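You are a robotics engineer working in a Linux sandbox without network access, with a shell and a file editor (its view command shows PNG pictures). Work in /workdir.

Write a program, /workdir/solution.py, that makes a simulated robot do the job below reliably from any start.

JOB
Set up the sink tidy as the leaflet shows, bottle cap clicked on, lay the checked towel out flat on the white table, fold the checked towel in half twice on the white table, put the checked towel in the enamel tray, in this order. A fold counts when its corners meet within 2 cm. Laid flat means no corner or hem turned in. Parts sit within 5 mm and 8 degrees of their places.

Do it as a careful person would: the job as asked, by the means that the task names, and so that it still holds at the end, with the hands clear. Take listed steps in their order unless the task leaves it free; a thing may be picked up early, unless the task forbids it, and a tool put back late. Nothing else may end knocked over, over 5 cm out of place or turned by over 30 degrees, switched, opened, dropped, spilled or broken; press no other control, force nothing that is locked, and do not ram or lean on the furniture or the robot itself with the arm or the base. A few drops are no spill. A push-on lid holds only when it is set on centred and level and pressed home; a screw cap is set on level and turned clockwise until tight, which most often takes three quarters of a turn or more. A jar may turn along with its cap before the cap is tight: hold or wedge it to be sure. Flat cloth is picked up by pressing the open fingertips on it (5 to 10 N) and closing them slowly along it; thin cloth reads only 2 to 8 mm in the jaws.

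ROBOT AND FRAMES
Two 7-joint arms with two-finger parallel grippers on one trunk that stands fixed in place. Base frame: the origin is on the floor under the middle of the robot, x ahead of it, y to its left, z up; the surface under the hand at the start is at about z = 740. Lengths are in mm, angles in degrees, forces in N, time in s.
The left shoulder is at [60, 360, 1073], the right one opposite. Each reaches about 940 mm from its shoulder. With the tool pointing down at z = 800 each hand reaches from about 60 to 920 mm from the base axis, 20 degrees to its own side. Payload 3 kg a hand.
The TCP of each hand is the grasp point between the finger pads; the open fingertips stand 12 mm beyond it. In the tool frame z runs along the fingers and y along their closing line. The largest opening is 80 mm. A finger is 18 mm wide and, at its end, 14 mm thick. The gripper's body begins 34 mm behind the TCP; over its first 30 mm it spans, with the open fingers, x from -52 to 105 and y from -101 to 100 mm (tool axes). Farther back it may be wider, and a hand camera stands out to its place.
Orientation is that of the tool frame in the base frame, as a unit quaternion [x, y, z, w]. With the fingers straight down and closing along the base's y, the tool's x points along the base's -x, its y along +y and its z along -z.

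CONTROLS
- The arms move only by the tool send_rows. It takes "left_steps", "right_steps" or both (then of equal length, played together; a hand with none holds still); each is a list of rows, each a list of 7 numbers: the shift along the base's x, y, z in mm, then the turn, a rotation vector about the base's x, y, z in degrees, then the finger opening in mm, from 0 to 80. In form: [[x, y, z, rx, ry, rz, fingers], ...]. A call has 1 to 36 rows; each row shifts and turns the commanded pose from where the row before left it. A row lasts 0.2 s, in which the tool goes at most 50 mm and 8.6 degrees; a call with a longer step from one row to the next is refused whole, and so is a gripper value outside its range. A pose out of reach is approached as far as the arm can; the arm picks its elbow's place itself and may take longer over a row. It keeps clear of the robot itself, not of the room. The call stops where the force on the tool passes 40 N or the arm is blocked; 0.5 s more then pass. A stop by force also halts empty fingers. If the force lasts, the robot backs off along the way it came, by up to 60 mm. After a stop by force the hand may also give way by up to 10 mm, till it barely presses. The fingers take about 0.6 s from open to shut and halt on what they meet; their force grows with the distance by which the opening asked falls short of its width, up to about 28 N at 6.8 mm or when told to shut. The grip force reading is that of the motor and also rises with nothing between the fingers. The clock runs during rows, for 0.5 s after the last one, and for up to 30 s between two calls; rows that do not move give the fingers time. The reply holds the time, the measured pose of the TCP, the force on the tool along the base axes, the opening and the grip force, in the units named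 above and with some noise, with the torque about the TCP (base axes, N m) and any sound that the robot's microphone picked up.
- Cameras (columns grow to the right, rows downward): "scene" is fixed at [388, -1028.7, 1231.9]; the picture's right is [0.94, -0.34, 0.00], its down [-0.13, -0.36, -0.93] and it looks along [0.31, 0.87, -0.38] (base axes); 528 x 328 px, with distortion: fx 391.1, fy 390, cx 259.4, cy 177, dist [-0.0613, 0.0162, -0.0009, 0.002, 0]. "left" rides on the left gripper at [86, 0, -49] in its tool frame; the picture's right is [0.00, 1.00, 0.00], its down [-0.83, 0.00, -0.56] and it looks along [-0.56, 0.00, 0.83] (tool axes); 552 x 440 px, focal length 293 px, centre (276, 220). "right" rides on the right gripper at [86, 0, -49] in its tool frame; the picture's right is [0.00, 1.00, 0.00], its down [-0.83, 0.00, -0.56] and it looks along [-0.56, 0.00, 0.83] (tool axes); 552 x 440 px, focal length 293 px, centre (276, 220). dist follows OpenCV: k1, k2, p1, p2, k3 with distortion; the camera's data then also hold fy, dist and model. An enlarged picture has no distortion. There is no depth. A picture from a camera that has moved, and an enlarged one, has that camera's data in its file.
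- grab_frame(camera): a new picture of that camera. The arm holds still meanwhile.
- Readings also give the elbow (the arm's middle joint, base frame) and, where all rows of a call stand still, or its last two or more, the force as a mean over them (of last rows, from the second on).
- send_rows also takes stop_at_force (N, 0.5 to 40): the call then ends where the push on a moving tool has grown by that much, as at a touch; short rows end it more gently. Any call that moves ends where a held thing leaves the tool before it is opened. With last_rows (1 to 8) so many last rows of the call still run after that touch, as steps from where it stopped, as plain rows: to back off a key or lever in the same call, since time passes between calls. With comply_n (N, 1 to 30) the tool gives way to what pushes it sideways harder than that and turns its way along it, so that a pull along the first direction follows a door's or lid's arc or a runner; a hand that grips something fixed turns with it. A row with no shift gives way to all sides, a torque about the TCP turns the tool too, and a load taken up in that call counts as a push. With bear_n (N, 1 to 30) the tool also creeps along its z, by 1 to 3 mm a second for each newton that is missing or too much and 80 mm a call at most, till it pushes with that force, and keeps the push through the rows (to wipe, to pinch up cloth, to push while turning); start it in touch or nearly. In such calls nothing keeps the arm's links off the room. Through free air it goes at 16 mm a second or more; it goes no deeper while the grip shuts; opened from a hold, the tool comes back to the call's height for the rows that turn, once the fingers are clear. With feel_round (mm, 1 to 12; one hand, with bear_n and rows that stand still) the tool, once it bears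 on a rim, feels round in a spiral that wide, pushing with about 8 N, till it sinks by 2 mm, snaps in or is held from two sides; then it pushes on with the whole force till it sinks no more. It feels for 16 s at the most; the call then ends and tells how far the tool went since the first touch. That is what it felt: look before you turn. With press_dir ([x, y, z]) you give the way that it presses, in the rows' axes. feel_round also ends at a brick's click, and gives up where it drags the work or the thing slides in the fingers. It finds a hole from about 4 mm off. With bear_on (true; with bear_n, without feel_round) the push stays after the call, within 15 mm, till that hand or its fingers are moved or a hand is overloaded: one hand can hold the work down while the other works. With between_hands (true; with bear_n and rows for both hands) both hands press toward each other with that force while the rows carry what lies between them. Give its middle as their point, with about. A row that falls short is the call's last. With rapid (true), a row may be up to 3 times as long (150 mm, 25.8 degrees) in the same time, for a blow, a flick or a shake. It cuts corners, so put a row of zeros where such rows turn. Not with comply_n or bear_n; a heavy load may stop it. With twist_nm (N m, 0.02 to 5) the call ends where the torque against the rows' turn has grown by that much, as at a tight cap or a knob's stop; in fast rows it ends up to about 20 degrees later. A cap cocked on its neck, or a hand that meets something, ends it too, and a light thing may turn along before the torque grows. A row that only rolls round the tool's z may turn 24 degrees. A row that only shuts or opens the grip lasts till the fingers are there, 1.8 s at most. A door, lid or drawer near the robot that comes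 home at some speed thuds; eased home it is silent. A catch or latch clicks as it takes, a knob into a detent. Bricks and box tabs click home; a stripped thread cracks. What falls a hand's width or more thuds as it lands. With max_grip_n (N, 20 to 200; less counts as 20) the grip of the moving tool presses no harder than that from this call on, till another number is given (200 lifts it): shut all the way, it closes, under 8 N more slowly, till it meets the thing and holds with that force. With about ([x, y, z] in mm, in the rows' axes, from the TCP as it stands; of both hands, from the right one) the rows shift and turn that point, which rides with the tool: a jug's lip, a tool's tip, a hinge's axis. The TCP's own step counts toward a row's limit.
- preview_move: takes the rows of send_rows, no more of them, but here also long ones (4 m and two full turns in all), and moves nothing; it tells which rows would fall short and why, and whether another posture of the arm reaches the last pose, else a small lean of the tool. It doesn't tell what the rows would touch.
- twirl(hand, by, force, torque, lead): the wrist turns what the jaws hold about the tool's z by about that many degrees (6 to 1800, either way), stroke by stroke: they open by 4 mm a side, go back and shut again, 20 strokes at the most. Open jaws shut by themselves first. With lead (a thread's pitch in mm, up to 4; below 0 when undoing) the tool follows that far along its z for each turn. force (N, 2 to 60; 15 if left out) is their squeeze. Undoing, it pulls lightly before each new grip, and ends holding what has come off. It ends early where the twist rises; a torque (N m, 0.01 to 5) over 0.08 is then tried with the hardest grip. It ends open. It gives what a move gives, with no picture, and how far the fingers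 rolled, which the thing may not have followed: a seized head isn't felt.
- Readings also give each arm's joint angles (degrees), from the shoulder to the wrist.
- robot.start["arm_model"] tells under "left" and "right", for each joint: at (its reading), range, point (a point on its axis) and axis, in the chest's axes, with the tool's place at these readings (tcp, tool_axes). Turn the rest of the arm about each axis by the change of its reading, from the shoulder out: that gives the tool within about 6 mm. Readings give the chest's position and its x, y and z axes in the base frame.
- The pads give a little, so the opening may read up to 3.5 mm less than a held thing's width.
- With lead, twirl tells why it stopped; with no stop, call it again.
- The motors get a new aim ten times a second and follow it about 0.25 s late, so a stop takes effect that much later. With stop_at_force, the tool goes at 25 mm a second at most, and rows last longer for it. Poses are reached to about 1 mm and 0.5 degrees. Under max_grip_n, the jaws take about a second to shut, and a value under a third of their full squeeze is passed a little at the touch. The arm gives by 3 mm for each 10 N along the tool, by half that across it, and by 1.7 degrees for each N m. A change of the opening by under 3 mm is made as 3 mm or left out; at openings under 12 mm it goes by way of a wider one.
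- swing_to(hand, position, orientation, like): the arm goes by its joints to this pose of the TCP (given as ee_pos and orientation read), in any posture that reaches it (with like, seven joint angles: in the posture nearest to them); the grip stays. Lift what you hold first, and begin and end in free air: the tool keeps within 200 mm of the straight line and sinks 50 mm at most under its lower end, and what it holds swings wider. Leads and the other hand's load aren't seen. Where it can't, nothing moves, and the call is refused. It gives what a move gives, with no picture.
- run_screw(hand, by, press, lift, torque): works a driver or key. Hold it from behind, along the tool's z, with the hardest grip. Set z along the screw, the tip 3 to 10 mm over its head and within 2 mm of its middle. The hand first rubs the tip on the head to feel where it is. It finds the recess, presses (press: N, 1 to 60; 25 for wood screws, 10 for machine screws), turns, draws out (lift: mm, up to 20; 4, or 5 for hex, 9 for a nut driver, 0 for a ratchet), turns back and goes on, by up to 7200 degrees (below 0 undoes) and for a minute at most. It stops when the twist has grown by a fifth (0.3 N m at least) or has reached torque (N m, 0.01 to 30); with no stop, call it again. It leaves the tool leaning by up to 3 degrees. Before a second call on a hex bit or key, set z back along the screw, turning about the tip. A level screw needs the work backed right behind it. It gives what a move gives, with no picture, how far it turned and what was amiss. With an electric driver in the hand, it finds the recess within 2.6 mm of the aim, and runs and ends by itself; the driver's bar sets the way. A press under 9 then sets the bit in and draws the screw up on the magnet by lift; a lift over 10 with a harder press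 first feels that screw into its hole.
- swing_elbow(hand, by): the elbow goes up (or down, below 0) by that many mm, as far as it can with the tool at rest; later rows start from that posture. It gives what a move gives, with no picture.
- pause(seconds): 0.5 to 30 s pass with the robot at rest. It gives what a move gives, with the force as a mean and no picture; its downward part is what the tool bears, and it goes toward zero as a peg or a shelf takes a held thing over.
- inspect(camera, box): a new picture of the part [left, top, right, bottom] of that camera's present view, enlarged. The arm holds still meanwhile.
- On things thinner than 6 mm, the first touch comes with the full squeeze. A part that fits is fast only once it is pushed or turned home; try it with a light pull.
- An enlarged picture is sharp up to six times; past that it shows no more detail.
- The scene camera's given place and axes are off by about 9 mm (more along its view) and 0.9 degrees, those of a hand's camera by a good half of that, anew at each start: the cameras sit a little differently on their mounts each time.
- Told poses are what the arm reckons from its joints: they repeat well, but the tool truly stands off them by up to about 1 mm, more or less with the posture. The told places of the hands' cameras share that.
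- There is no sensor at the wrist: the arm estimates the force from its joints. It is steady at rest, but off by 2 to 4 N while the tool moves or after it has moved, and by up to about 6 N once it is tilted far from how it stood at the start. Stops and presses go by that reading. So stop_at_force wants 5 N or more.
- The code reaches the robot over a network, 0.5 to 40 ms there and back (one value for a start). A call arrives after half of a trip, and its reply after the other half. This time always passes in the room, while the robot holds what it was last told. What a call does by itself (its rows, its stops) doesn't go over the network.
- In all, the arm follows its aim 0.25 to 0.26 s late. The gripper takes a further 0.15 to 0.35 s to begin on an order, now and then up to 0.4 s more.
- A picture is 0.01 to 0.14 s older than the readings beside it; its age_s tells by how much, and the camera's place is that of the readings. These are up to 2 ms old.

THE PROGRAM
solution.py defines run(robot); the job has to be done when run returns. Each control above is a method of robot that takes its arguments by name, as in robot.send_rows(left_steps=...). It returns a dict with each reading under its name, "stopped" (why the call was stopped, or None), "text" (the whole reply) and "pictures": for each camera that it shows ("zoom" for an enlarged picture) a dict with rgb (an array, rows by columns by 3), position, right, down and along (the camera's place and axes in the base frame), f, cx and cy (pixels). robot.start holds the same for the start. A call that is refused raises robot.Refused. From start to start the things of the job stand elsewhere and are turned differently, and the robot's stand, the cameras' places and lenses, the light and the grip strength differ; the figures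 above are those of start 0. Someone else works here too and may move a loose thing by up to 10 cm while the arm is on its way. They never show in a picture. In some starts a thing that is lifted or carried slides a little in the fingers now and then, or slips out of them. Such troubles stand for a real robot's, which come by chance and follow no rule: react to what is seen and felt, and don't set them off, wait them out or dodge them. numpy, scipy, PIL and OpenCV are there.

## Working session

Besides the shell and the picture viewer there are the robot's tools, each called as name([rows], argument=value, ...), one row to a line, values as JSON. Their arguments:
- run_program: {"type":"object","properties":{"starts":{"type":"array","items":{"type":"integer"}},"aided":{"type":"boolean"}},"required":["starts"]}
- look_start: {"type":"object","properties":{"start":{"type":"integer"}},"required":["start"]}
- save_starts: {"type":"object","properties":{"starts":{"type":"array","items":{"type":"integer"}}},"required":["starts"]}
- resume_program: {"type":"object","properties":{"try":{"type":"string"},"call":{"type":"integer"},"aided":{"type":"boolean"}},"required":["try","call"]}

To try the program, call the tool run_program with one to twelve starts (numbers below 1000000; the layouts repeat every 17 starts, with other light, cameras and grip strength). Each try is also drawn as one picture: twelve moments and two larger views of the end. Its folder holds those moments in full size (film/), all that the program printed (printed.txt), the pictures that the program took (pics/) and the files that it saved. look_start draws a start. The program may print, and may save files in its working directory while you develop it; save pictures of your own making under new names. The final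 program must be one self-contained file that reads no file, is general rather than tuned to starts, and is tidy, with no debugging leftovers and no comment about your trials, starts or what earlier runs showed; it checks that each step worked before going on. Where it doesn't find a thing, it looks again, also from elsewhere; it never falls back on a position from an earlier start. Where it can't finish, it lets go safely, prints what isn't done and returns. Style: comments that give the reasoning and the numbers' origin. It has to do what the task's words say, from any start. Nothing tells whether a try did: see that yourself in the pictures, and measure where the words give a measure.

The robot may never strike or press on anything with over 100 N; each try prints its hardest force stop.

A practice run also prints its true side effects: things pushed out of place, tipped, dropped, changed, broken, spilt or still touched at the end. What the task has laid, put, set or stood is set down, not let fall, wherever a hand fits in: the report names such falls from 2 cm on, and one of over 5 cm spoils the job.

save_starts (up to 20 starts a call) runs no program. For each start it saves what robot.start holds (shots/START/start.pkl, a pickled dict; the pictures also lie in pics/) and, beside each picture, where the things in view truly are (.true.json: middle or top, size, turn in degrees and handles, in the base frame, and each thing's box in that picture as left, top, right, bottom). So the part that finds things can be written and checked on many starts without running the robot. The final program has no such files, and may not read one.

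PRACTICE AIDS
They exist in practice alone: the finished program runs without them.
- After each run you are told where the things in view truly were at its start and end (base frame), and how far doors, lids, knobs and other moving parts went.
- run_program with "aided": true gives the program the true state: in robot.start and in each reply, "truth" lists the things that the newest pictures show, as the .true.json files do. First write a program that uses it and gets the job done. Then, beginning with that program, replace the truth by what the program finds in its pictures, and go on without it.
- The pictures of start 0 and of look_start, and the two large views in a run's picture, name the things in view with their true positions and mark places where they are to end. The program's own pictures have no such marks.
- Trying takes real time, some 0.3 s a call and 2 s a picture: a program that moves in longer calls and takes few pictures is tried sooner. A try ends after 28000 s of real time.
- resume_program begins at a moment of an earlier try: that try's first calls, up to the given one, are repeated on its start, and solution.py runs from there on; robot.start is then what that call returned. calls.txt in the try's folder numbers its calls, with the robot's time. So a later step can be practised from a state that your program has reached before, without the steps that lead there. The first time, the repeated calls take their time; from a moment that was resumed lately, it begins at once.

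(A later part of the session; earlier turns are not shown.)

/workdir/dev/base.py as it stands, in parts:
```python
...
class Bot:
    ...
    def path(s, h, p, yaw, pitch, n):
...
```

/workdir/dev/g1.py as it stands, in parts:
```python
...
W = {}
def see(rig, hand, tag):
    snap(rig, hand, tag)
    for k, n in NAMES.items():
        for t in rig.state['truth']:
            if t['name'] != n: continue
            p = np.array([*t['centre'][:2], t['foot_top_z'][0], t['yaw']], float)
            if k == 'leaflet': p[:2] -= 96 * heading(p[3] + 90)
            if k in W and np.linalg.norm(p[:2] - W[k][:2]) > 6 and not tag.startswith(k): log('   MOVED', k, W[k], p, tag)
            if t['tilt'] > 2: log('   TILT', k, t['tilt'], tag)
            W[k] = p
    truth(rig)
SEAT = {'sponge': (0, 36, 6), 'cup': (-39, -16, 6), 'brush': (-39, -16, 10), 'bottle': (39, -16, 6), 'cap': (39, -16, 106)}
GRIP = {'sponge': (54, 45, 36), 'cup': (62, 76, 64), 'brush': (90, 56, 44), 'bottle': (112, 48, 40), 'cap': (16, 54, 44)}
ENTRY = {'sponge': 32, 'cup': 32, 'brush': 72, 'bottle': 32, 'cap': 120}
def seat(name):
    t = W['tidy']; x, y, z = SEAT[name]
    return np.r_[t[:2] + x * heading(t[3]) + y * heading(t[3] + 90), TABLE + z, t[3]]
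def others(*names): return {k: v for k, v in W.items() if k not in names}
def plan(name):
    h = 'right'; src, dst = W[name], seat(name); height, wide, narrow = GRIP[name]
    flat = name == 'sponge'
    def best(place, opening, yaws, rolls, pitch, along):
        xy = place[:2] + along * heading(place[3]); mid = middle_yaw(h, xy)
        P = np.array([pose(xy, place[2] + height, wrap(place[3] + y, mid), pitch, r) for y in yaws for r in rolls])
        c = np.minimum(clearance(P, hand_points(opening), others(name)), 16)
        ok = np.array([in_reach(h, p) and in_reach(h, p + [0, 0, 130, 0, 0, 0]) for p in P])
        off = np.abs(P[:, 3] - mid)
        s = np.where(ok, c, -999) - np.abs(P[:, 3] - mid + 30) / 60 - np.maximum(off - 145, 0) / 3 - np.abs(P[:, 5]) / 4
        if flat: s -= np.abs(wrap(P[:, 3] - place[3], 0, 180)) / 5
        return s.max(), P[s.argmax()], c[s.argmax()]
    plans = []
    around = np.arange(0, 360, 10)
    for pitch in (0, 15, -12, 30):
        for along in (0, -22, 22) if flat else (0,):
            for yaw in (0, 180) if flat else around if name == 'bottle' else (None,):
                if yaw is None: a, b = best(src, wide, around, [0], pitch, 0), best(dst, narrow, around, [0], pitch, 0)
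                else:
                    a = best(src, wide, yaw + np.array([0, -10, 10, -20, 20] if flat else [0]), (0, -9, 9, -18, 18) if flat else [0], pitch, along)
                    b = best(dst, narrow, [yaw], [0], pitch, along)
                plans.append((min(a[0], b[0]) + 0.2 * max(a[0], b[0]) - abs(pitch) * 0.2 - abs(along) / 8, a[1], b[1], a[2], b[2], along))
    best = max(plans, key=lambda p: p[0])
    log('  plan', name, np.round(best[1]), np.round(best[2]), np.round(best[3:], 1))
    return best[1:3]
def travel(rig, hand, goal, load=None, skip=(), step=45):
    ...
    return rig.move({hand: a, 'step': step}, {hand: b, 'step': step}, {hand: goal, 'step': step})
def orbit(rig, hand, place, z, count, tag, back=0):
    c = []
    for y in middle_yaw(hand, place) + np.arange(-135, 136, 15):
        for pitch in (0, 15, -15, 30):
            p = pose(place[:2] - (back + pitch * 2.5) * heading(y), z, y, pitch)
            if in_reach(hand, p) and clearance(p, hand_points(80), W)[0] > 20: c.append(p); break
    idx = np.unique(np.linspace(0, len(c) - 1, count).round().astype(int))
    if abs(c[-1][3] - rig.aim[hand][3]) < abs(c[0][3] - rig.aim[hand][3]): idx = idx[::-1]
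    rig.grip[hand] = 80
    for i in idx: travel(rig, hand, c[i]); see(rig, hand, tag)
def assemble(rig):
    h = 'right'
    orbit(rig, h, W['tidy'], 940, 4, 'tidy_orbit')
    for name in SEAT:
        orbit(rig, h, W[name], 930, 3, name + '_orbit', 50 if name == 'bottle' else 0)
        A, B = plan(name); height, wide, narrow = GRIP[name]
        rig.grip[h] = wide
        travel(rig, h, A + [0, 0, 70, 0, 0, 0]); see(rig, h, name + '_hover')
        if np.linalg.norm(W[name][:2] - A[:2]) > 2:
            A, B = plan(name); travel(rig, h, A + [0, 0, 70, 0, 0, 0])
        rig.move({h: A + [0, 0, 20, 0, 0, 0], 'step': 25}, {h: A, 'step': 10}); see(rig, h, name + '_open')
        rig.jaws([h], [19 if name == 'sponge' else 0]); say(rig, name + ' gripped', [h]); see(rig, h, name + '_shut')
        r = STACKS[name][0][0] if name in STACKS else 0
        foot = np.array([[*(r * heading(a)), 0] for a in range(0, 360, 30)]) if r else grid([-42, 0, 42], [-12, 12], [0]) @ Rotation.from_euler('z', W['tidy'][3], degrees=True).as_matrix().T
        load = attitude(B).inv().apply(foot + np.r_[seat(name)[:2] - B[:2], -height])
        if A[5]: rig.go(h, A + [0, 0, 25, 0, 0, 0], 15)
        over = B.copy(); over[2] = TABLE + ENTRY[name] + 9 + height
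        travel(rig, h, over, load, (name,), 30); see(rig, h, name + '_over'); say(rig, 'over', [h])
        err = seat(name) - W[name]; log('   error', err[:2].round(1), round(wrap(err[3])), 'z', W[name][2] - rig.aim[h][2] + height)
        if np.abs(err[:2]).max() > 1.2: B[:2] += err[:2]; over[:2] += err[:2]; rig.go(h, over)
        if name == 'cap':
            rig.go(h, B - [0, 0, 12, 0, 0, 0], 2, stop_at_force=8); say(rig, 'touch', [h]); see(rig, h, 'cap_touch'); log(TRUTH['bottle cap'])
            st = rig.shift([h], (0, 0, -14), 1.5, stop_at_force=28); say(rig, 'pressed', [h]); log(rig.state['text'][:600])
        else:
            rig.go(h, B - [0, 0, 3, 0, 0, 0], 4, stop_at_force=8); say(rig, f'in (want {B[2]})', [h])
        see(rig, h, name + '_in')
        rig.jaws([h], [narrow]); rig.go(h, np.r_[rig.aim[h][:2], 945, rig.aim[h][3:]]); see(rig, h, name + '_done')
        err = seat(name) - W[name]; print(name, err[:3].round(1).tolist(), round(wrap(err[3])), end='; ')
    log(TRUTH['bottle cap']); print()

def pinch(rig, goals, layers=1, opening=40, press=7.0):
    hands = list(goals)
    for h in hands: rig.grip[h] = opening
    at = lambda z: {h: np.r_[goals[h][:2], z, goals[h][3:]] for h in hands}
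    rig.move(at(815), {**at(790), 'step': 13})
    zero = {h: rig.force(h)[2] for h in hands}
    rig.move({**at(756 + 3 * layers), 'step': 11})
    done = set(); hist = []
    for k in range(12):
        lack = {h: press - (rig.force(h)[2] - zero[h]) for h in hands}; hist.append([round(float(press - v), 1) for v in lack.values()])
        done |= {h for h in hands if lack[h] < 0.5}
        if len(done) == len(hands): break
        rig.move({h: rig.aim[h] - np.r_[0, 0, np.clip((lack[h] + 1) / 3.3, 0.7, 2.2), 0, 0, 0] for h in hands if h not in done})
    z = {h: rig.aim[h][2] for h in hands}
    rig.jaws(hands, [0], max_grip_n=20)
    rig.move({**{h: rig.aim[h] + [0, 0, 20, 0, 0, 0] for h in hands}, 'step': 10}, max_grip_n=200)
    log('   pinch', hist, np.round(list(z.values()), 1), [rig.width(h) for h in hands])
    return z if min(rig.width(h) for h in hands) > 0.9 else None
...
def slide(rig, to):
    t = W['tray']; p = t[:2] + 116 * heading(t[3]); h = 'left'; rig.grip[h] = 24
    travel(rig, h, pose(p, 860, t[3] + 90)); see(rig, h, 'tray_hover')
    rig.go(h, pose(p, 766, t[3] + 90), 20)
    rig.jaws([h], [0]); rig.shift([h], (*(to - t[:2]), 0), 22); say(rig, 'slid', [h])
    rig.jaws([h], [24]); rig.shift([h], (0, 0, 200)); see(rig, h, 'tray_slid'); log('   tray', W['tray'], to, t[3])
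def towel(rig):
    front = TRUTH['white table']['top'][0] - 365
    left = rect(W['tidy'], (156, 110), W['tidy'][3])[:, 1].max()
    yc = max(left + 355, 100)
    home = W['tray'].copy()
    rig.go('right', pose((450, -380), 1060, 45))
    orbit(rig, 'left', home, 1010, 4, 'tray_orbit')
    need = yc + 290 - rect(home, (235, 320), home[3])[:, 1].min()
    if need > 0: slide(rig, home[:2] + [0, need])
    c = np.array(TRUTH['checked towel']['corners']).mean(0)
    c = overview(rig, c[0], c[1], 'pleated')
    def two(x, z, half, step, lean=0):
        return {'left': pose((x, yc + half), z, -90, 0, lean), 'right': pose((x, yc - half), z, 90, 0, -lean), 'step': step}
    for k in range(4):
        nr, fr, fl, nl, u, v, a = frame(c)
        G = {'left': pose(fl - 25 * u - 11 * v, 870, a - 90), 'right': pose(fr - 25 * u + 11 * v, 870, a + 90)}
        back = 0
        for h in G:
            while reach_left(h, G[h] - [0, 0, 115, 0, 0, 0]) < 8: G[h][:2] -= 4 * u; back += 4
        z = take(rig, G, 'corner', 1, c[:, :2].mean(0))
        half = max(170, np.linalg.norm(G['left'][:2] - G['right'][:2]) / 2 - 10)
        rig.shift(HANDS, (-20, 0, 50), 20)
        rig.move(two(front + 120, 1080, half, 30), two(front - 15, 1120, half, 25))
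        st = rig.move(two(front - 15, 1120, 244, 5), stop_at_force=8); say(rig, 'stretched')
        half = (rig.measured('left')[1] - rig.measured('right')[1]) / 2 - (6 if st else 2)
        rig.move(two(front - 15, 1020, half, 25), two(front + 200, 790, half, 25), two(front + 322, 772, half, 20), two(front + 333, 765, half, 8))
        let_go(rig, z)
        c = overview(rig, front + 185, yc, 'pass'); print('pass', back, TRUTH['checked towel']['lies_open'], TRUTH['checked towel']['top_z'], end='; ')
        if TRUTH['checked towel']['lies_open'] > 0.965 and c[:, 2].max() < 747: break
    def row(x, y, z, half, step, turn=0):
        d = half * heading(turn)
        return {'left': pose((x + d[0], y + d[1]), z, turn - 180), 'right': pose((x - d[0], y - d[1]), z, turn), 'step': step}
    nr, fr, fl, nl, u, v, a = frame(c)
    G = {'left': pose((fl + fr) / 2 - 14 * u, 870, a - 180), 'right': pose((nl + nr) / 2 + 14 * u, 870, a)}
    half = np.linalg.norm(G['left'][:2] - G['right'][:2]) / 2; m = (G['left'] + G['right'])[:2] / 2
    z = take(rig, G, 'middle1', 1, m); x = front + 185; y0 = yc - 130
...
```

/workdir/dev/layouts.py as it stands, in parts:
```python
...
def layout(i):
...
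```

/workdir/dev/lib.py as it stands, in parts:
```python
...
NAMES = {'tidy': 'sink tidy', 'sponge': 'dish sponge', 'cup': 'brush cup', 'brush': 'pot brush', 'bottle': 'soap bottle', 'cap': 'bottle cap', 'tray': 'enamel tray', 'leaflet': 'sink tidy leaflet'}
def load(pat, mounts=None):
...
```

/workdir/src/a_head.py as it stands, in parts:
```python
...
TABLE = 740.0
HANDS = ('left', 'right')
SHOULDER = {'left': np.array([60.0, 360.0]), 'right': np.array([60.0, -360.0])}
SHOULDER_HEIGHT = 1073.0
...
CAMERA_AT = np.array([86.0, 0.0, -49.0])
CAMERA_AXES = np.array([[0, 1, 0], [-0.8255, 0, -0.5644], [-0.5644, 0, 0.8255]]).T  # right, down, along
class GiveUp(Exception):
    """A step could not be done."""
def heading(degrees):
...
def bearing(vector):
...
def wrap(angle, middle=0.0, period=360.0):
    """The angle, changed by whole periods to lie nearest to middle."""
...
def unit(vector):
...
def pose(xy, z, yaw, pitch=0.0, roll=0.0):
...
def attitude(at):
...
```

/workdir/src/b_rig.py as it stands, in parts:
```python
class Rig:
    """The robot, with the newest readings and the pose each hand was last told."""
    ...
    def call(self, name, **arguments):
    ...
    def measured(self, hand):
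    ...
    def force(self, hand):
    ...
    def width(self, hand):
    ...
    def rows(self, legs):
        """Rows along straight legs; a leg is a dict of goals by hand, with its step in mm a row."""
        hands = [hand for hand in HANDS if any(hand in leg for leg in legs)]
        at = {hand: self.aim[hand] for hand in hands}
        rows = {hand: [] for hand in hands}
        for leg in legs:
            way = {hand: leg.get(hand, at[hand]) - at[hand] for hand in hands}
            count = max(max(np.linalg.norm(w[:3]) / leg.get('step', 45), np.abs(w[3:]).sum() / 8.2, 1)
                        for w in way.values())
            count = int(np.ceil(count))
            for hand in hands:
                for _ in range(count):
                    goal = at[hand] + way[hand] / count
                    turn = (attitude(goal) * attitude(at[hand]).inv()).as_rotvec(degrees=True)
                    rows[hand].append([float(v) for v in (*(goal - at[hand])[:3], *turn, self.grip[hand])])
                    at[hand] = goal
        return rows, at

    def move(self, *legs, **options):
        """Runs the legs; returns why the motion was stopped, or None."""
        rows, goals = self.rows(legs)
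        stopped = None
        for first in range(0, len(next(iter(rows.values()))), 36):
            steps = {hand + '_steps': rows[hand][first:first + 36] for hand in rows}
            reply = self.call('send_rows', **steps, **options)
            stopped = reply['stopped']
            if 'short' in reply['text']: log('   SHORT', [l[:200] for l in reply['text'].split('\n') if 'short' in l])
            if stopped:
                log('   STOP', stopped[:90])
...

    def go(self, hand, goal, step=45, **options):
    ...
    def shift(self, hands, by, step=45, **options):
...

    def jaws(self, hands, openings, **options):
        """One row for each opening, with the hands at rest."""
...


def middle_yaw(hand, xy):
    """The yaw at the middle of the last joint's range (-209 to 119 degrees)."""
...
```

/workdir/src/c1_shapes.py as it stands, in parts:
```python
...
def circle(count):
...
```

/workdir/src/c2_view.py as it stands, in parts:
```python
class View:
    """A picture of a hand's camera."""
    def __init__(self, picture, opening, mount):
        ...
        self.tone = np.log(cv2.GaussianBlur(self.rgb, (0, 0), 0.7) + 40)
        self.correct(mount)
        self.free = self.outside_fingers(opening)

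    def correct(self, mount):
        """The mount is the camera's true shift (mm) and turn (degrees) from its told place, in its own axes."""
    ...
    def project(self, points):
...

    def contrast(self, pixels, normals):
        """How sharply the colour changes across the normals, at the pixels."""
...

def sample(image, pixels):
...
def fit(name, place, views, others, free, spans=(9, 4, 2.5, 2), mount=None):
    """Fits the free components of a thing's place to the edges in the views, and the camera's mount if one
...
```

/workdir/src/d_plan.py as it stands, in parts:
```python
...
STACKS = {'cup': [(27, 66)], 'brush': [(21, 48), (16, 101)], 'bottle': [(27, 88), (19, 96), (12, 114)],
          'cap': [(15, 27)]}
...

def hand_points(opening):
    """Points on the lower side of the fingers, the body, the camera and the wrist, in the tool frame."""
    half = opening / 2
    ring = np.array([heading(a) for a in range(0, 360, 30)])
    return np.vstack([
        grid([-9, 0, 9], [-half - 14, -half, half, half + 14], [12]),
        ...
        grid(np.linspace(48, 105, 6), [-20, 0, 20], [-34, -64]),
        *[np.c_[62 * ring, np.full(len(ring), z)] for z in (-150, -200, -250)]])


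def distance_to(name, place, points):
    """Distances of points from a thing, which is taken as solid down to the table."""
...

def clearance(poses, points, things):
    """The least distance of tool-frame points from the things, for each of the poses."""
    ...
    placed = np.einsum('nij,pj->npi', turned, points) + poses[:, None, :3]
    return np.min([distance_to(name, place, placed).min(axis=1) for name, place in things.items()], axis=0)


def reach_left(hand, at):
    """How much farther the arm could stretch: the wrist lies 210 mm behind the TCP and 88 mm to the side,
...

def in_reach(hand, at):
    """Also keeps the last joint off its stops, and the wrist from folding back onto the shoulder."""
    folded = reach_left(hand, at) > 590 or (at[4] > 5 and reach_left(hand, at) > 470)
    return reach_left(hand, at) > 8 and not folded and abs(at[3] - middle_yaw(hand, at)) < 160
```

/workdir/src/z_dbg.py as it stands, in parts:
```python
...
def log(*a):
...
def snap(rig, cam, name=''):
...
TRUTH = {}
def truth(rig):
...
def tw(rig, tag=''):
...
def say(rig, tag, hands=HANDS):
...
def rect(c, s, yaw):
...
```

View /workdir/tmp/a.png

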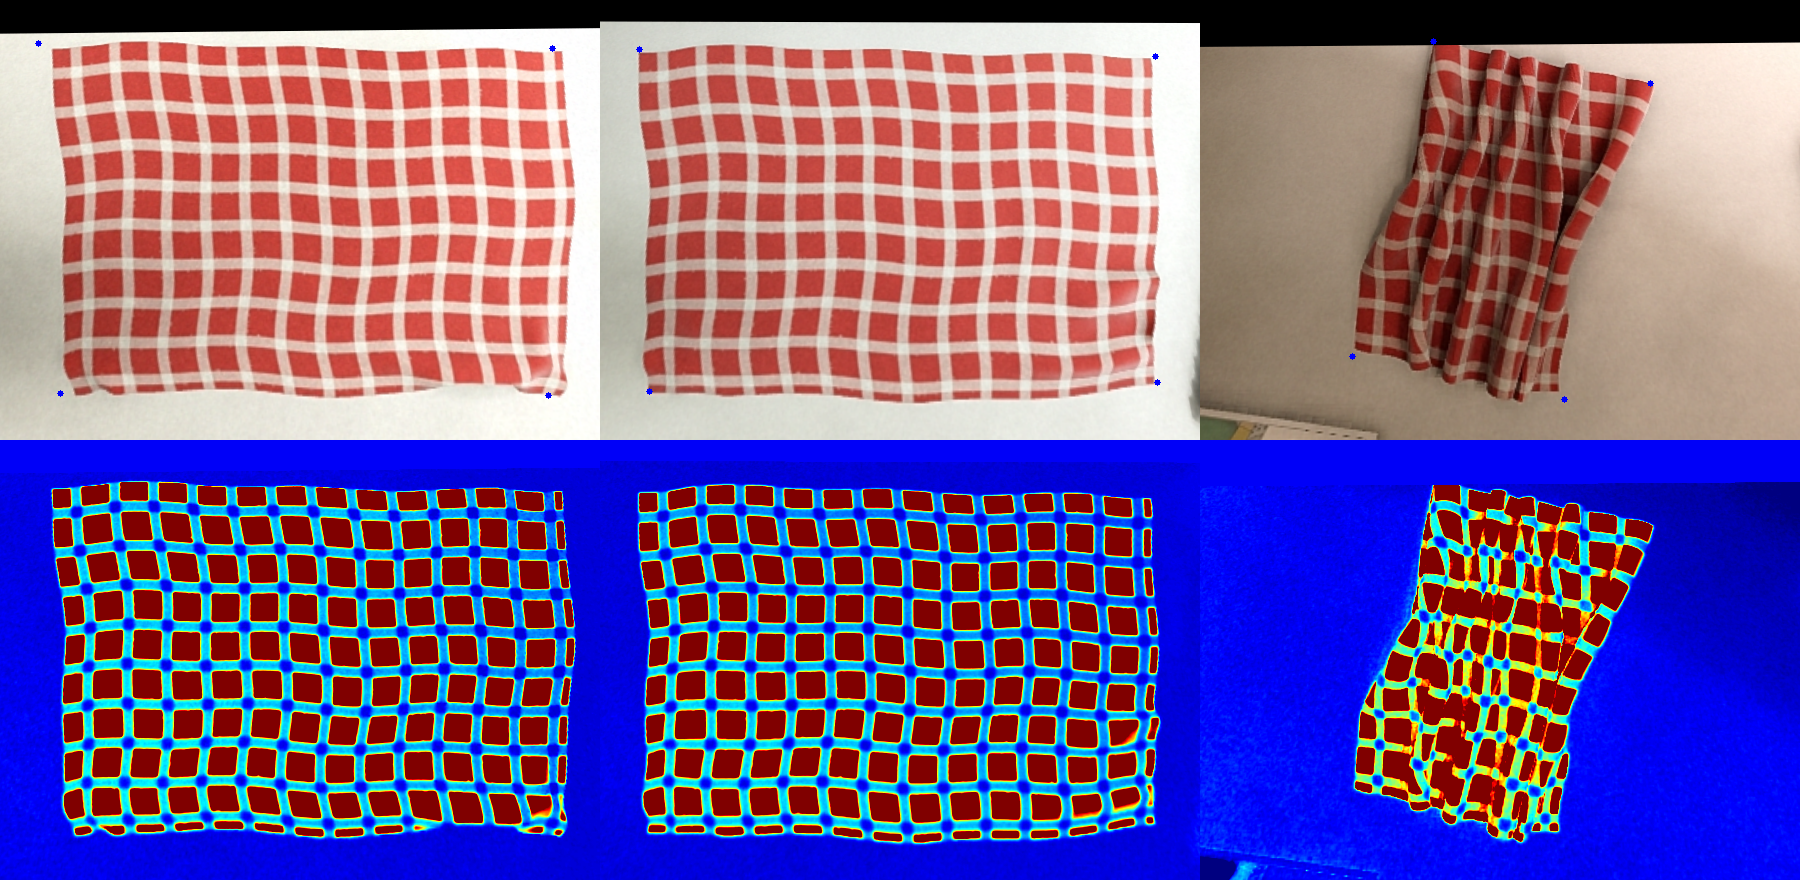

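```bash
cd /workdir; cat > src/c4_cloth.py <<'E'
class Cloth:
    """The towel's outline on the table, as a map with one cell for each mm."""
    ORIGIN, SHAPE = np.array([150, -450]), (900, 1250)

    def __init__(self, view, height=2):
        cells = np.dstack([*(np.indices(self.SHAPE) + self.ORIGIN[:, None, None]), np.full(self.SHAPE, TABLE + height)])
        pixels = view.project(cells)
        self.seen = sample(view.free, pixels) > 0.99
        red = ((sample(view.colour('red'), pixels) > 0.5) & self.seen).astype(np.uint8)
        red = cv2.morphologyEx(red, cv2.MORPH_OPEN, np.ones((3, 3), np.uint8))
        # The pale stripes between the red checks are 12 mm wide.
        whole = cv2.morphologyEx(red, cv2.MORPH_CLOSE, cv2.getStructuringElement(cv2.MORPH_ELLIPSE, (31, 31)))
        outlines = cv2.findContours(whole, cv2.RETR_EXTERNAL, cv2.CHAIN_APPROX_NONE)[0]
        self.mask = np.zeros(self.SHAPE, np.uint8)
        self.area = 0
        if outlines:
            outline = max(outlines, key=cv2.contourArea)
            cv2.fillPoly(self.mask, [outline], 1)
            self.area = int(self.mask.sum())
            self.outline = (outline[:, 0, ::-1] + self.ORIGIN).astype(float)
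            self.middle = np.array(ndimage.center_of_mass(self.mask)) + self.ORIGIN
            self.checks = cv2.connectedComponents(red & self.mask)[0] - 1
            self.whole = self.seen[cv2.dilate(self.mask, np.ones((7, 7), np.uint8)) > 0].all()
            self.turn = wrap(-cv2.minAreaRect(outline)[2], 0, 90)
            self.ahead, self.left = heading(self.turn), heading(self.turn + 90)
            self.size = np.ptp(self.outline @ np.c_[self.ahead, self.left], axis=0)

    def corner(self, ahead, left):
        """The corner on the far (1) or near (-1), and the left (1) or right (-1) side."""
        return self.outline[np.argmax(self.outline @ (ahead * self.ahead + left * self.left))]

    def covers(self, points):
        cells = np.clip(np.round(points - self.ORIGIN).astype(int), 0, np.subtract(self.SHAPE, 1))
        return self.mask[cells[..., 0], cells[..., 1]] > 0

    def edge(self, near, outward):
        """How far the cloth reaches beyond a point near its edge (below 0: it ends before the point)."""
        steps = np.arange(-70, 70)
        on = self.covers(near + np.outer(steps, outward))
        return steps[on][-1] if on.any() else steps[0]

    def spot_along(self, near, outward, opening, inset=10):
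        """Where fingers that close along the edge stand with both tips on the cloth."""
        along = np.array([-outward[1], outward[0]])
        reach = min(self.edge(near + side * (opening / 2 + 2) * along, outward) for side in (-1, 0, 1))
        return near + (reach - inset) * outward
E
python3 - <<'E'
s=open('src/c2_view.py').read()
s=s.replace("""    def contrast(self""",'''    def colour(self, name):
        """How much each pixel has the named colour (0 to 1), with the table taken as white."""
        if name not in self.colours:
            smooth = cv2.GaussianBlur(self.rgb, (0, 0), 0.6)
            bright = smooth.sum(axis=2)
            white = np.median(smooth[bright >= np.percentile(bright, 70)], axis=0)
            red, green, blue = np.moveaxis(smooth / white, -1, 0)
            total = red + green + blue + 0.08
            excess = {'red': np.minimum(red - green - 0.13 * total, red - green - 2 * (green - blue)) / total * 8,
                      'blue': ((blue - red) / total - 0.04) * 20}[name]
            self.colours[name] = np.clip(excess + 0.5, 0, 1).astype(np.float32)
        return self.colours[name]

    def contrast(self''').replace("        self.correct(mount)\n        self.free","        self.colours = {}\n        self.correct(mount)\n        self.free")
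open('src/c2_view.py','w').write(s)

s=open('src/d_plan.py').read()
a=s.index('def hand_points'); b=s.index('def distance_to'); c=s.index('def clearance'); d=s.index('def reach_left')
s=s[a:b].replace("    ring = np.array([heading(a) for a in range(0, 360, 30)])\n","").replace("np.c_[62 * ring, np.full(len(ring), z)]","np.c_[62 * circle(12), np.full(12, z)]")+s[c:d]+'''def in_reach(hand, at):
    """The elbow must be neither stretched nor folded up, and the last joint off its stops."""
    return 268 < np.linalg.norm(wrist_of(hand, at)) < 704 and abs(at[3] - middle_yaw(hand, at)) < 160


def leaned(hand, at):
    """The pose, with the fingers tipped toward or away from the shoulder as far as reaching it takes."""
    turn = heading(bearing(at[:2] - SHOULDER[hand]) - at[3])
    for lean in sorted(range(-40, 41, 4), key=abs):
        tipped = at + np.r_[0, 0, 0, 0, -lean * turn[0], lean * turn[1]]
        if in_reach(hand, tipped):
            return tipped
    return at


def viewpoint(hand, target, distance, yaw, pitches, things):
    """A pose whose camera has the target in the middle of the part of its picture that is above the fingers."""
    sight = CAMERA_AT + distance * CAMERA_AXES @ unit(np.array([0, -0.22, 1]))
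    for pitch in pitches:
        at = pose((0, 0), 0, yaw, pitch)
        at[:3] = target - attitude(at).apply(sight)
        if in_reach(hand, at) and clearance(at, hand_points(80), things)[0] > 18:
            return at
    return None
'''
s=s.replace("    return np.min([distance_to(name, place, placed).min(axis=1) for name, place in things.items()], axis=0)","    return np.min([placed[..., 2].min(axis=1) * 0 + 999] + [distance_to(name, place, placed).min(axis=1) for name, place in things.items()], axis=0)")
open('src/d_plan.py','w').write(s)

s=open('src/b_rig.py').read()
s=s.replace("""        return rows, at
""","""        for hand in hands:  # the arm follows late, and is to be at rest when the call returns
            rows[hand].append([0.0] * 6 + [self.grip[hand]])
        return rows, at
""").replace("""    def jaws(""",'''    def unwind(self, hand):
        """Long runs of rows let the elbow drift sideways, toward the joints' stops; this sets it upright."""
        at = self.aim[hand]
        joints, upright = np.array(self.state[hand + '_joint angles']), upright_joints(hand, at)
        if np.abs(joints - upright)[[0, 2]].max() > 22:
            try:
                self.call('swing_to', hand=hand, position=at[:3].tolist(), orientation=attitude(at).as_quat().tolist(),
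                          like=upright.tolist())
                log('   unwind', hand, joints.round().tolist(), upright.round().tolist(), np.round(self.state[hand + '_joint angles']).tolist(), (self.measured(hand) - at).round(1).tolist())
            except self.robot.Refused as e:
                log('   unwind refused', hand, str(e)[:200])

    def jaws(''').replace("log('   SHORT', [l[:200]","log('   SHORT', np.round(goals[hand_ := list(goals)[-1]]).tolist(), [l[:10] + l[62:150]")
s+='''def wrist_of(hand, at):
    """The wrist from the shoulder. By the arm model it lies 210 mm behind the TCP and 88 mm to the near side."""
    axis = attitude(at).apply([0, 0, 1])
    arm = at[:3] - 210 * axis - np.r_[SHOULDER[hand], SHOULDER_HEIGHT]
    return arm - 88 * unit(arm - (arm @ axis) * axis)


def upright_joints(hand, at):
    """Roughly the joint angles for a pose with the elbow on top; the links are 327 and 393 mm long."""
    wrist = wrist_of(hand, at)
    span = np.clip(np.linalg.norm(wrist), 220, 715)
    shoulder = (np.degrees(np.arccos(wrist[2] / np.linalg.norm(wrist)))
                - np.degrees(np.arccos((327 ** 2 + span ** 2 - 393 ** 2) / (2 * 327 * span))) - 14.6)
    elbow = 26.8 + np.degrees(np.arccos((span ** 2 - 327 ** 2 - 393 ** 2) / (2 * 327 * 393)))
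    lean = at[4] * np.cos(np.radians(at[3] - bearing(wrist)))
    return np.array([bearing(wrist), shoulder, 0, elbow, 0, 180 - shoulder - elbow + lean, bearing(wrist) - at[3]])


'''
open('src/b_rig.py','w').write(s)

s=open('dev/g1.py').read()
s=s[:s.index('def pinch(')]
s=s.replace("t['yaw']], float)","t['yaw'], 0, 0], float)").replace("TABLE + z, t[3]]","TABLE + z, t[3], 0, 0]").replace("STACKS[name][0][0] if name in STACKS","PROFILES[name][0][0] if name in PROFILES")
s=s.replace("        if name == 'cap' and pitch not in (0, 15): continue\n","")
s=s.replace("    snap(rig, hand, tag)\n","    view = View(snap(rig, hand, tag), rig.width(hand), MOUNT[hand])\n").replace("    truth(rig)\nSEAT","    truth(rig)\n    return view\nMOUNT = {h: np.zeros(6) for h in HANDS}\nSEAT")
a=s.index('def orbit('); b=s.index('def assemble(')
s=s[:a]+'''def orbit(rig, hand, target, distance, count, tag, pitches=(0, 15, -12, 30, 42), spread=135):
    c = [viewpoint(hand, target, distance, y, pitches, W) for y in middle_yaw(hand, target) + np.arange(-spread, spread + 1, 15)]
    c = [p for p in c if p is not None]
    idx = np.unique(np.linspace(0, len(c) - 1, count).round().astype(int))
    if abs(c[-1][3] - rig.aim[hand][3]) < abs(c[0][3] - rig.aim[hand][3]): idx = idx[::-1]
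    rig.grip[hand] = 80; views = []
    for i in idx: travel(rig, hand, c[i]); rig.unwind(hand); views.append(see(rig, hand, tag))
    return views
'''+s[b:]
s=s.replace("orbit(rig, h, W['tidy'], 940, 4, 'tidy_orbit')","V = orbit(rig, h, W['tidy'][:3] + [0, 0, 32], 240, 4, 'tidy_orbit'); fit('tidy', W['tidy'], V, others('tidy'), (0, 1, 3), (16, 9, 4, 2.5, 2, 2), MOUNT[h])")
s=s.replace("orbit(rig, h, W[name], 930, 3, name + '_orbit', 50 if name == 'bottle' else 0)","orbit(rig, h, W[name][:3] + [0, 0, 40], 230, 3, name + '_orbit', (-12, 0, 15, 30, 42) if name == 'bottle' else (0, 15, -12, 30, 42), 120)")
s=s.replace("see(rig, h, name + '_hover')","see(rig, h, name + '_hover')").replace("; see(rig, h, 'cap_touch'); log(TRUTH['bottle cap'])","").replace("; log(rig.state['text'][:600])","; log(rig.state['text'][-300:])")
s=s.replace("print(name, err[:3].round(1).tolist(), round(wrap(err[3])), end='; ')","log('   SEATED', name, err[:3].round(1).tolist(), round(wrap(err[3])))\n        if np.abs(err[:3]).max() > 3: print('BAD', name, err[:3].round())").replace("    log(TRUTH['bottle cap']); print()\n","")
open('dev/h0.py','w').write(s)
E
cat > dev/h1.py <<'E'
def pinch(rig, goals, layers=1):
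    hands = list(goals)
    for h in hands: rig.grip[h] = goals[h][1]
    at = lambda z: {h: np.r_[goals[h][0][:2], z, goals[h][0][3:]] for h in hands}
    rig.move(at(820), {**at(795), 'step': 13})
    zero = {h: rig.force(h)[2] for h in hands}
    rig.move({**at(753 + 3 * layers), 'step': 11})
    done = set(); hist = []
    for k in range(12):
        lack = {h: goals[h][2] - (rig.force(h)[2] - zero[h]) for h in hands}; hist.append([round(float(goals[h][2] - v), 1) for h, v in lack.items()])
        done |= {h for h in hands if lack[h] < 0.5}
        if len(done) == len(hands): break
        rig.move({h: rig.aim[h] - np.r_[0, 0, np.clip((lack[h] + 1) / 3.3, 0.7, 2.5), 0, 0, 0] for h in hands if h not in done})
    z = {h: rig.aim[h][2] for h in hands}
    rig.jaws(hands, [0], max_grip_n=20)
    rig.move({**{h: rig.aim[h] + [0, 0, 20, 0, 0, 0] for h in hands}, 'step': 10}, max_grip_n=200)
    log('   pinch', hist[-2:], np.round(list(z.values()), 1), [rig.width(h) for h in hands])
    return z if min(rig.width(h) for h in hands) > 0.9 else None
def take(rig, goals, tag, layers=1, inward=None):
    rig.grip.update({h: 60 for h in goals})
    rig.move({h: np.r_[rig.aim[h][:2], max(rig.aim[h][2], 960), rig.aim[h][3:]] for h in goals}, {h: leaned(h, np.r_[g[0][:2], 960, g[0][3:]]) for h, g in goals.items()})
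    for h in goals: rig.unwind(h)
    rig.move({h: g[0] for h, g in goals.items()})
    for k in range(3):
        for h in goals: see(rig, h, tag)
        z = pinch(rig, goals, layers)
        if z: return z
        print('miss', tag, end='; ')
        miss = [h for h in goals if rig.width(h) <= 0.9]
        rig.shift(list(goals), (0, 0, -16), 9); rig.jaws(list(goals), [40])
        for h in miss: goals[h][0][:2] += 7 * unit(inward - goals[h][0][:2])
        rig.shift(list(goals), (0, 0, 100))
    raise GiveUp('miss ' + tag)
def let_go(rig, z, gap, push=None):
    rig.move({**{h: np.r_[rig.aim[h][:2], z[h] + gap, rig.aim[h][3:]] for h in z}, 'step': 4}); say(rig, 'down')
    rig.jaws(list(z), [40 if push is None else 24])
    if push is not None: rig.shift(list(z), (*push, 4), 8)
    rig.shift(list(z), (0, 0, 30), 15); rig.shift(list(z), (0, 0, 170))
def overview(rig, xy, name, height=2):
    rig.grip.update(left=80, right=80)
    rig.move({'left': viewpoint('left', np.r_[xy, TABLE], 470, 0, (20, 12, 4, -4, -12), {}), 'right': pose((480, -380), 1060, 45)})
    for h in HANDS: rig.unwind(h)
    c = Cloth(see(rig, 'left', name), height); t = tw(rig, name)
    log('   cloth', c.area, c.checks, c.whole, c.size.round(), round(c.turn), [c.corner(*s).tolist() for s in ((-1, -1), (1, -1), (1, 1), (-1, 1))])
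    return c, t
def gaps(c): return [round(float(np.linalg.norm(c[i] - c[j]))) for i, j in ((0, 1), (3, 2), (0, 3), (1, 2), (0, 2), (1, 3))]
def slide(rig, to):
    t = W['tray']; p = t[:2] + 116 * heading(t[3]); h = 'left'; rig.grip[h] = 24
    travel(rig, h, pose(p, 900, t[3] + 90)); rig.unwind(h); see(rig, h, 'tray_hover')
    rig.move({h: pose(p, 800, t[3] + 90)}, {h: pose(p, 766, t[3] + 90), 'step': 17})
    rig.jaws([h], [0]); rig.shift([h], (*(to - t[:2]), 0), 22)
    rig.jaws([h], [24]); rig.shift([h], (0, 0, 200)); see(rig, h, 'tray_slid'); log('   tray', W['tray'], to, t[3])
def pair(xy, z, half, turn, step, twist=(0, 0)):
    d = half * heading(turn)
    return {'left': leaned('left', pose(xy + d, z, turn - 180 + twist[0])), 'right': leaned('right', pose(xy - d, z, turn + twist[1])), 'step': step}
def spread(rig, c, end, front, yc, opening):
    G = {}
    for h, side in (('left', 1), ('right', -1)):
        p = c.corner(end, side) - end * (opening / 2 + 6) * c.ahead
        while True:
            p = c.spot_along(p, side * c.left, opening)
            if in_reach(h, pose(p, 750, c.turn - side * 90)): break
            p = p - end * 4 * c.ahead
        G[h] = (leaned(h, pose(p, 870, c.turn - side * 90)), opening, 7)
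    flap = max((c.corner(end, s) - G[h][0][:2]) @ c.ahead * end for h, s in (('left', 1), ('right', -1)))
    for h in G: G[h][0][4:] = 0
    z = take(rig, G, 'corner', 1, c.middle)
    half = max(170, np.linalg.norm(G['left'][0][:2] - G['right'][0][:2]) / 2 - 10)
    two = lambda x, z, step: pair(np.array([x, yc]), z, half, 90, step)
    rig.shift(HANDS, (-20 * end, 0, 50), 20)
    hem = front - 15 if end > 0 else front + 365
    stop = front + 360 - flap if end > 0 else front + 18 + flap
    rig.move(two(hem + 130 * end, 1080, 30), two(hem, 1120, 25))
    half = 245
    st = rig.move(two(hem, 1120, 5), stop_at_force=8); say(rig, 'stretched')
    half = (rig.measured('left')[1] - rig.measured('right')[1]) / 2 - (6 if st else 2)
    rig.move(two(hem, 1020 if end > 0 else 1070, 25), two(stop - 100 * end, 825, 25), two(stop - 5 * end, 775 + flap, 18), two(stop - 20 * end, 762, 10), two(stop, 759, 8))
    let_go(rig, z, 2)
    return flap
def towel(rig, V):
    front = TRUTH['white table']['top'][0] - 365
    left = rect(W['tidy'], (156, 110), W['tidy'][3])[:, 1].max()
    yc = max(left + 355, 100)
    home = W['tray'].copy()
    rig.go('right', pose((480, -380), 1060, 45))
    views = orbit(rig, 'left', home[:3] + [0, 0, 28], 400, 4, 'tray_orbit', (20, 10, 30, 0), 120)
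    p, q = fit('tray', home, views, {}, (0, 1, 3), (16, 9, 4, 2.5, 2, 2), MOUNT['left']); log('  calib', p - home, q, MOUNT['left'])
    need = yc + 290 - rect(home, (235, 320), home[3])[:, 1].min()
    if need > 0: slide(rig, home[:2] + [0, need])
    c, t = overview(rig, np.array(TRUTH['checked towel']['corners']).mean(0)[:2], 'pleated')
    for k in range(4):
        flap = spread(rig, c, 1 if k % 2 == 0 else -1, front, yc, 40 if k == 0 else V['open'])
        c, t = overview(rig, np.array([front + 188, yc]), 'pass'); print('pass', round(flap), TRUTH['checked towel']['lies_open'], TRUTH['checked towel']['top_z'], c.area // 1000, c.checks, end='; ')
        if c.checks >= 138 and k >= V['least']: break
    f, n = (c.corner(1, 1) + c.corner(1, -1)) / 2, (c.corner(-1, 1) + c.corner(-1, -1)) / 2
    u = unit(f - n); a = bearing(u); f, n = c.spot_along(f, u, 40), c.spot_along(n, -u, 40)
    half = np.linalg.norm(f - n) / 2; m = (f + n) / 2
    z = take(rig, {'left': (pose(f, 870, a - 180), 40, 7), 'right': (pose(n, 870, a), 40, 7)}, 'middle1', 1, m)
    x = front + 188; y0 = yc - 130; row = lambda y, z, step: pair(np.array([x, y]), z, half, 0, step)
    rig.move(pair(m, 830, half, a, 15), pair(m, 1030, half, a, 20), row(y0 - 5, 1030, 15)); snap(rig, 'scene', 'hang1'); log('   hang', gaps(tw(rig)))
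    rig.move(row(y0, 1000, 12), row(y0 + 205, 790, 15), row(y0 + 245, 768, 8))
    let_go(rig, z, 10, (0, 18))
    c, t = overview(rig, np.array([x, y0 + 128]), 'fold1', 4); print('\nFOLD1', gaps(t)[2:4])
    l, r = (c.corner(1, 1) + c.corner(-1, 1)) / 2, (c.corner(1, -1) + c.corner(-1, -1)) / 2
    v = unit(l - r); a = bearing(v); kind, opening, press, inset = V['hem']; tw_ = (0, 90 if kind == 'across' else 0)
    l = c.spot_along(l, v, 40, 12); r = c.spot_along(r, -v, opening, inset) if kind == 'along' else r - v * (c.edge(r, -v) - inset)
    half = np.linalg.norm(l - r) / 2; m = (l + r) / 2
    z = take(rig, {'left': (pose(l, 870, a - 180), 40, 8), 'right': (pose(r, 870, a + tw_[1], 0, V['roll']), opening, press)}, 'middle2', 2, m)
    x = front + 175; y0 = left + 70; row = lambda y, z, step: pair(np.array([x, y]), z, half, 0, step, tw_)
    rig.move(pair(m, 830, half, a, 15, tw_)); see(rig, 'right', 'lifted')
    rig.move(pair(m, 960, half, a, 20, tw_), row(m[1], 960, 20), row(y0 - 5, 960, 15)); snap(rig, 'scene', 'hang2'); log('   hang', gaps(tw(rig)))
    rig.move(row(y0, 920, 12), row(y0 + 125, 795, 13), row(y0 + 160, 775, 8))
    let_go(rig, z, 14, (0, 18))
    c, t = overview(rig, np.array([x, y0 + 86]), 'fold2', 8); print('FOLD2', V['hem'], V['roll'], gaps(t))
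    if max(gaps(t)) > 60: return
    slide(rig, np.array([front + 185, c.outline[:, 1].max() + 50 + 117 + 160 * abs(np.cos(np.radians(home[3])))]))
    f, n = c.corner(1, 1) - 14 * c.ahead, c.corner(-1, 1) + 14 * c.ahead
    f, n = (p + (c.edge(p, c.left) - V['load']) * c.left for p in (f, n))
    half = np.linalg.norm(f - n) / 2; m = (f + n) / 2; a = bearing(f - n)
    z = take(rig, {'left': (pose(f, 870, a - 180), 50, 10), 'right': (pose(n, 870, a), 50, 10)}, 'edge', 4, c.middle)
    t = W['tray']; b = t[3] + 90; v = heading(b + 90)
    rig.move(pair(m, 815, half, a, 12), pair(t[:2] - 110 * v, 830, half, b, 14), pair(t[:2] + 60 * v, 820, half, b, 14), pair(t[:2] + 80 * v, 785, half, b, 8))
    snap(rig, 'scene', 'hang3')
    let_go(rig, z, 16, (0, 0))
    c, t = overview(rig, t[:2], 'loaded', 12); print('LOADED', gaps(t), TRUTH['checked towel']['top_z'])
    slide(rig, home[:2]); overview(rig, home[:2], 'end', 12)
HEM = [('along', 80, 10, 12), ('along', 60, 20, 12), ('along', 80, 20, 12), ('across', 50, 10, 5), ('across', 70, 14, 14), ('across', 40, 14, 10)]
TIDYX = [501, 646, 609, 547, 568, 578, 513, 502, 617, 607, 581, 556, 569, 422, 651, 461, 671]
ORDER = [1, 3, 4, 6, 7, 8, 9, 11, 12, 13, 15, 16, 0, 2, 5, 10, 14]
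def run(robot):
    rig = Rig(robot); truth(rig)
    try:
        rig.move({'left': pose((540, 380), 1120, 0, 20), 'right': pose((520, -340), 1120, 0, 20)})
        see(rig, 'right', 'survey'); see(rig, 'left', 'survey')
        rig.move({'left': pose((660, 260), 1100, 0, 12), 'right': pose((680, -340), 1100, 0, 12)})
        see(rig, 'right', 'survey'); see(rig, 'left', 'survey')
        k = ORDER.index(TIDYX.index(int(W['tidy'][0])))
        V = {'hem': HEM[k % 6], 'roll': 3 if k >= 6 and k % 6 > 2 else 0, 'open': 40 if k % 2 else 30, 'least': k % 3 == 0, 'load': 5 if k < 6 else 14}
        rig.go('left', pose((480, 420), 1080, 0))
        assemble(rig)
        towel(rig, V)
    except GiveUp as e: print('GAVE UP', e)
E
cat > dev/mk.sh <<'E'
#!/bin/bash
cd /workdir; F=""; for a in "$@"; do F="$F dev/$a.py"; done; cat src/a_head.py src/b_rig.py src/c*.py src/d_plan.py src/z_dbg.py $F > solution.py; python3 -m py_compile solution.py; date
E
dev/mk.sh h0 h1; cat > tmp/t.py <<'E'
exec(open('/workdir/dev/lib.py').read())
for f in sorted(glob.glob('runs/017_start[025]/*_pass.pkl')+glob.glob('runs/017*/*_pleated.pkl')):
    v=load(f)[0]; t0=time.process_time(); c=Cloth(v); print(f[9:],c.area,c.checks,c.whole,c.size,round(c.turn),[c.corner(*s).astype(int).tolist() for s in ((-1,-1),(1,-1),(1,1),(-1,1))],round(time.process_time()-t0,2))
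E
python3 tmp/t.py; cat > tmp/p.py <<'E'
import sys; sys.path[:0]=['/workdir','/workdir/dev']
import solution as S, numpy as np
from layouts import layout
for i in range(17):
    T=layout(i); S.W.clear()
    for k,n in S.NAMES.items():
        if n in T:
            t=T[n]; p=np.array([*t['centre'][:2],740,t['yaw'],0,0],float)
            if k=='leaflet': p[:2]-=96*S.heading(p[3]+90)
            S.W[k]=p
    out=[]
    for name in S.SEAT:
        S.log=lambda *a:out.append(f"{name} p{a[2][4]:.0f} r{a[2][5]:.0f} y{a[2][3]:.0f}>{a[3][3]:.0f} {a[4]}" if a[4][:2].min()<8 or a[2][4] else "")
        S.plan(name); S.W[name]=S.seat(name)
    print(i,'; '.join(o for o in out if o))
E
python3 tmp/p.py
```

```text
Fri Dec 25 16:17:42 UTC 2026
start0/061_pleated.pkl 68214 53 False [351.28 225.87] 7 [[413, -6], [730, 53], [684, 253], [371, 215]] 0.14
start0/064_pass.pkl 171981 137 True [353.51 522.24] 0 [[332, -101], [676, -79], [676, 405], [335, 406]] 0.08
start10/061_pleated.pkl 68288 71 False [348. 225.] 0 [[528, -86], [848, -71], [831, 136], [507, 138]] 0.08
start13/061_pleated.pkl 65826 53 False [345.96 222.41] -17 [[360, 11], [659, -68], [702, 133], [397, 228]] 0.08
start14/061_pleated.pkl 66848 65 False [348.83 225.37] 13 [[508, -135], [816, -46], [750, 151], [459, 83]] 0.08
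start2/061_pleated.pkl 67602 62 False [353.27 225.23] -24 [[478, 22], [766, -90], [832, 108], [535, 240]] 0.08
start2/064_pass.pkl 168313 138 True [347.81 518.49] -3 [[444, -30], [769, -27], [771, 460], [460, 473]] 0.07
start2/067_pass.pkl 156622 125 True [342.73 509.71] 2 [[445, -18], [781, 1], [749, 495], [442, 484]] 0.07
start2/070_pass.pkl 143057 113 True [315.34 510.63] -6 [[450, 11], [749, -21], [763, 484], [520, 511]] 0.07
start2/075_pass.pkl 106368 86 True [235.68 527.86] 0 [[518, -6], [739, -29], [726, 494], [554, 486]] 0.07
start5/061_pleated.pkl 69532 67 False [356.76 229.84] -18 [[392, 50], [704, -34], [751, 172], [435, 273]] 0.07
start5/064_pass.pkl 173631 140 True [352.04 524.54] -1 [[346, -168], [683, -159], [675, 343], [352, 341]] 0.07
0 
1 
2 
3 sponge p-12 r0 y-50>0 [16.  14.4 22. ]
4 
5 cap p30 r0 y3>5 [16.  9.  0.]
6 brush p30 r0 y36>8 [16.  13.1  0. ]; cap p-12 r0 y124>18 [16.  10.5  0. ]
7 
8 bottle p-12 r0 y2>15 [16. 16.  0.]
9 sponge p15 r0 y-68>202 [ 16.   14.1 -22. ]; cap p30 r0 y-3>32 [16.  9.  0.]
10 cup p-12 r0 y28>-15 [16. 16.  0.]
11 
12 cap p-12 r0 y99>1 [16.  10.5  0. ]
13 cup p15 r0 y6>14 [16. 16.  0.]; brush p30 r0 y37>14 [16.  13.1  0. ]; bottle p-12 r0 y88>-106 [16. 16.  0.]; cap p30 r0 y-4>4 [-7.3  9.   0. ]
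14 
15 
16 cup p15 r0 y36>23 [16. 16.  0.]
```

```bash
cd /workdir; sed -i 's/return 268 < np/return 250 < np/' src/d_plan.py; sed -i 's/for pitch in (0, 15, -12, 30):/for pitch in (0, 12, -12, 22, 32):/' dev/h0.py; dev/mk.sh h0 h1; python3 tmp/p.py | grep -E '^(5|6|9|13) '
```

```text
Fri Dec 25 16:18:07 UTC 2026
5 cap p22 r0 y3>5 [16.   9.4  0. ]
6 brush p22 r0 y36>8 [16.  13.5  0. ]
9 sponge p12 r0 y-68>202 [ 16.   14.4 -22. ]; cap p12 r0 y-3>32 [16.  10.5  0. ]
13 brush p12 r0 y37>14 [16.  14.4  0. ]; cap p32 r0 y-4>4 [-9.2  8.9  0. ]
```

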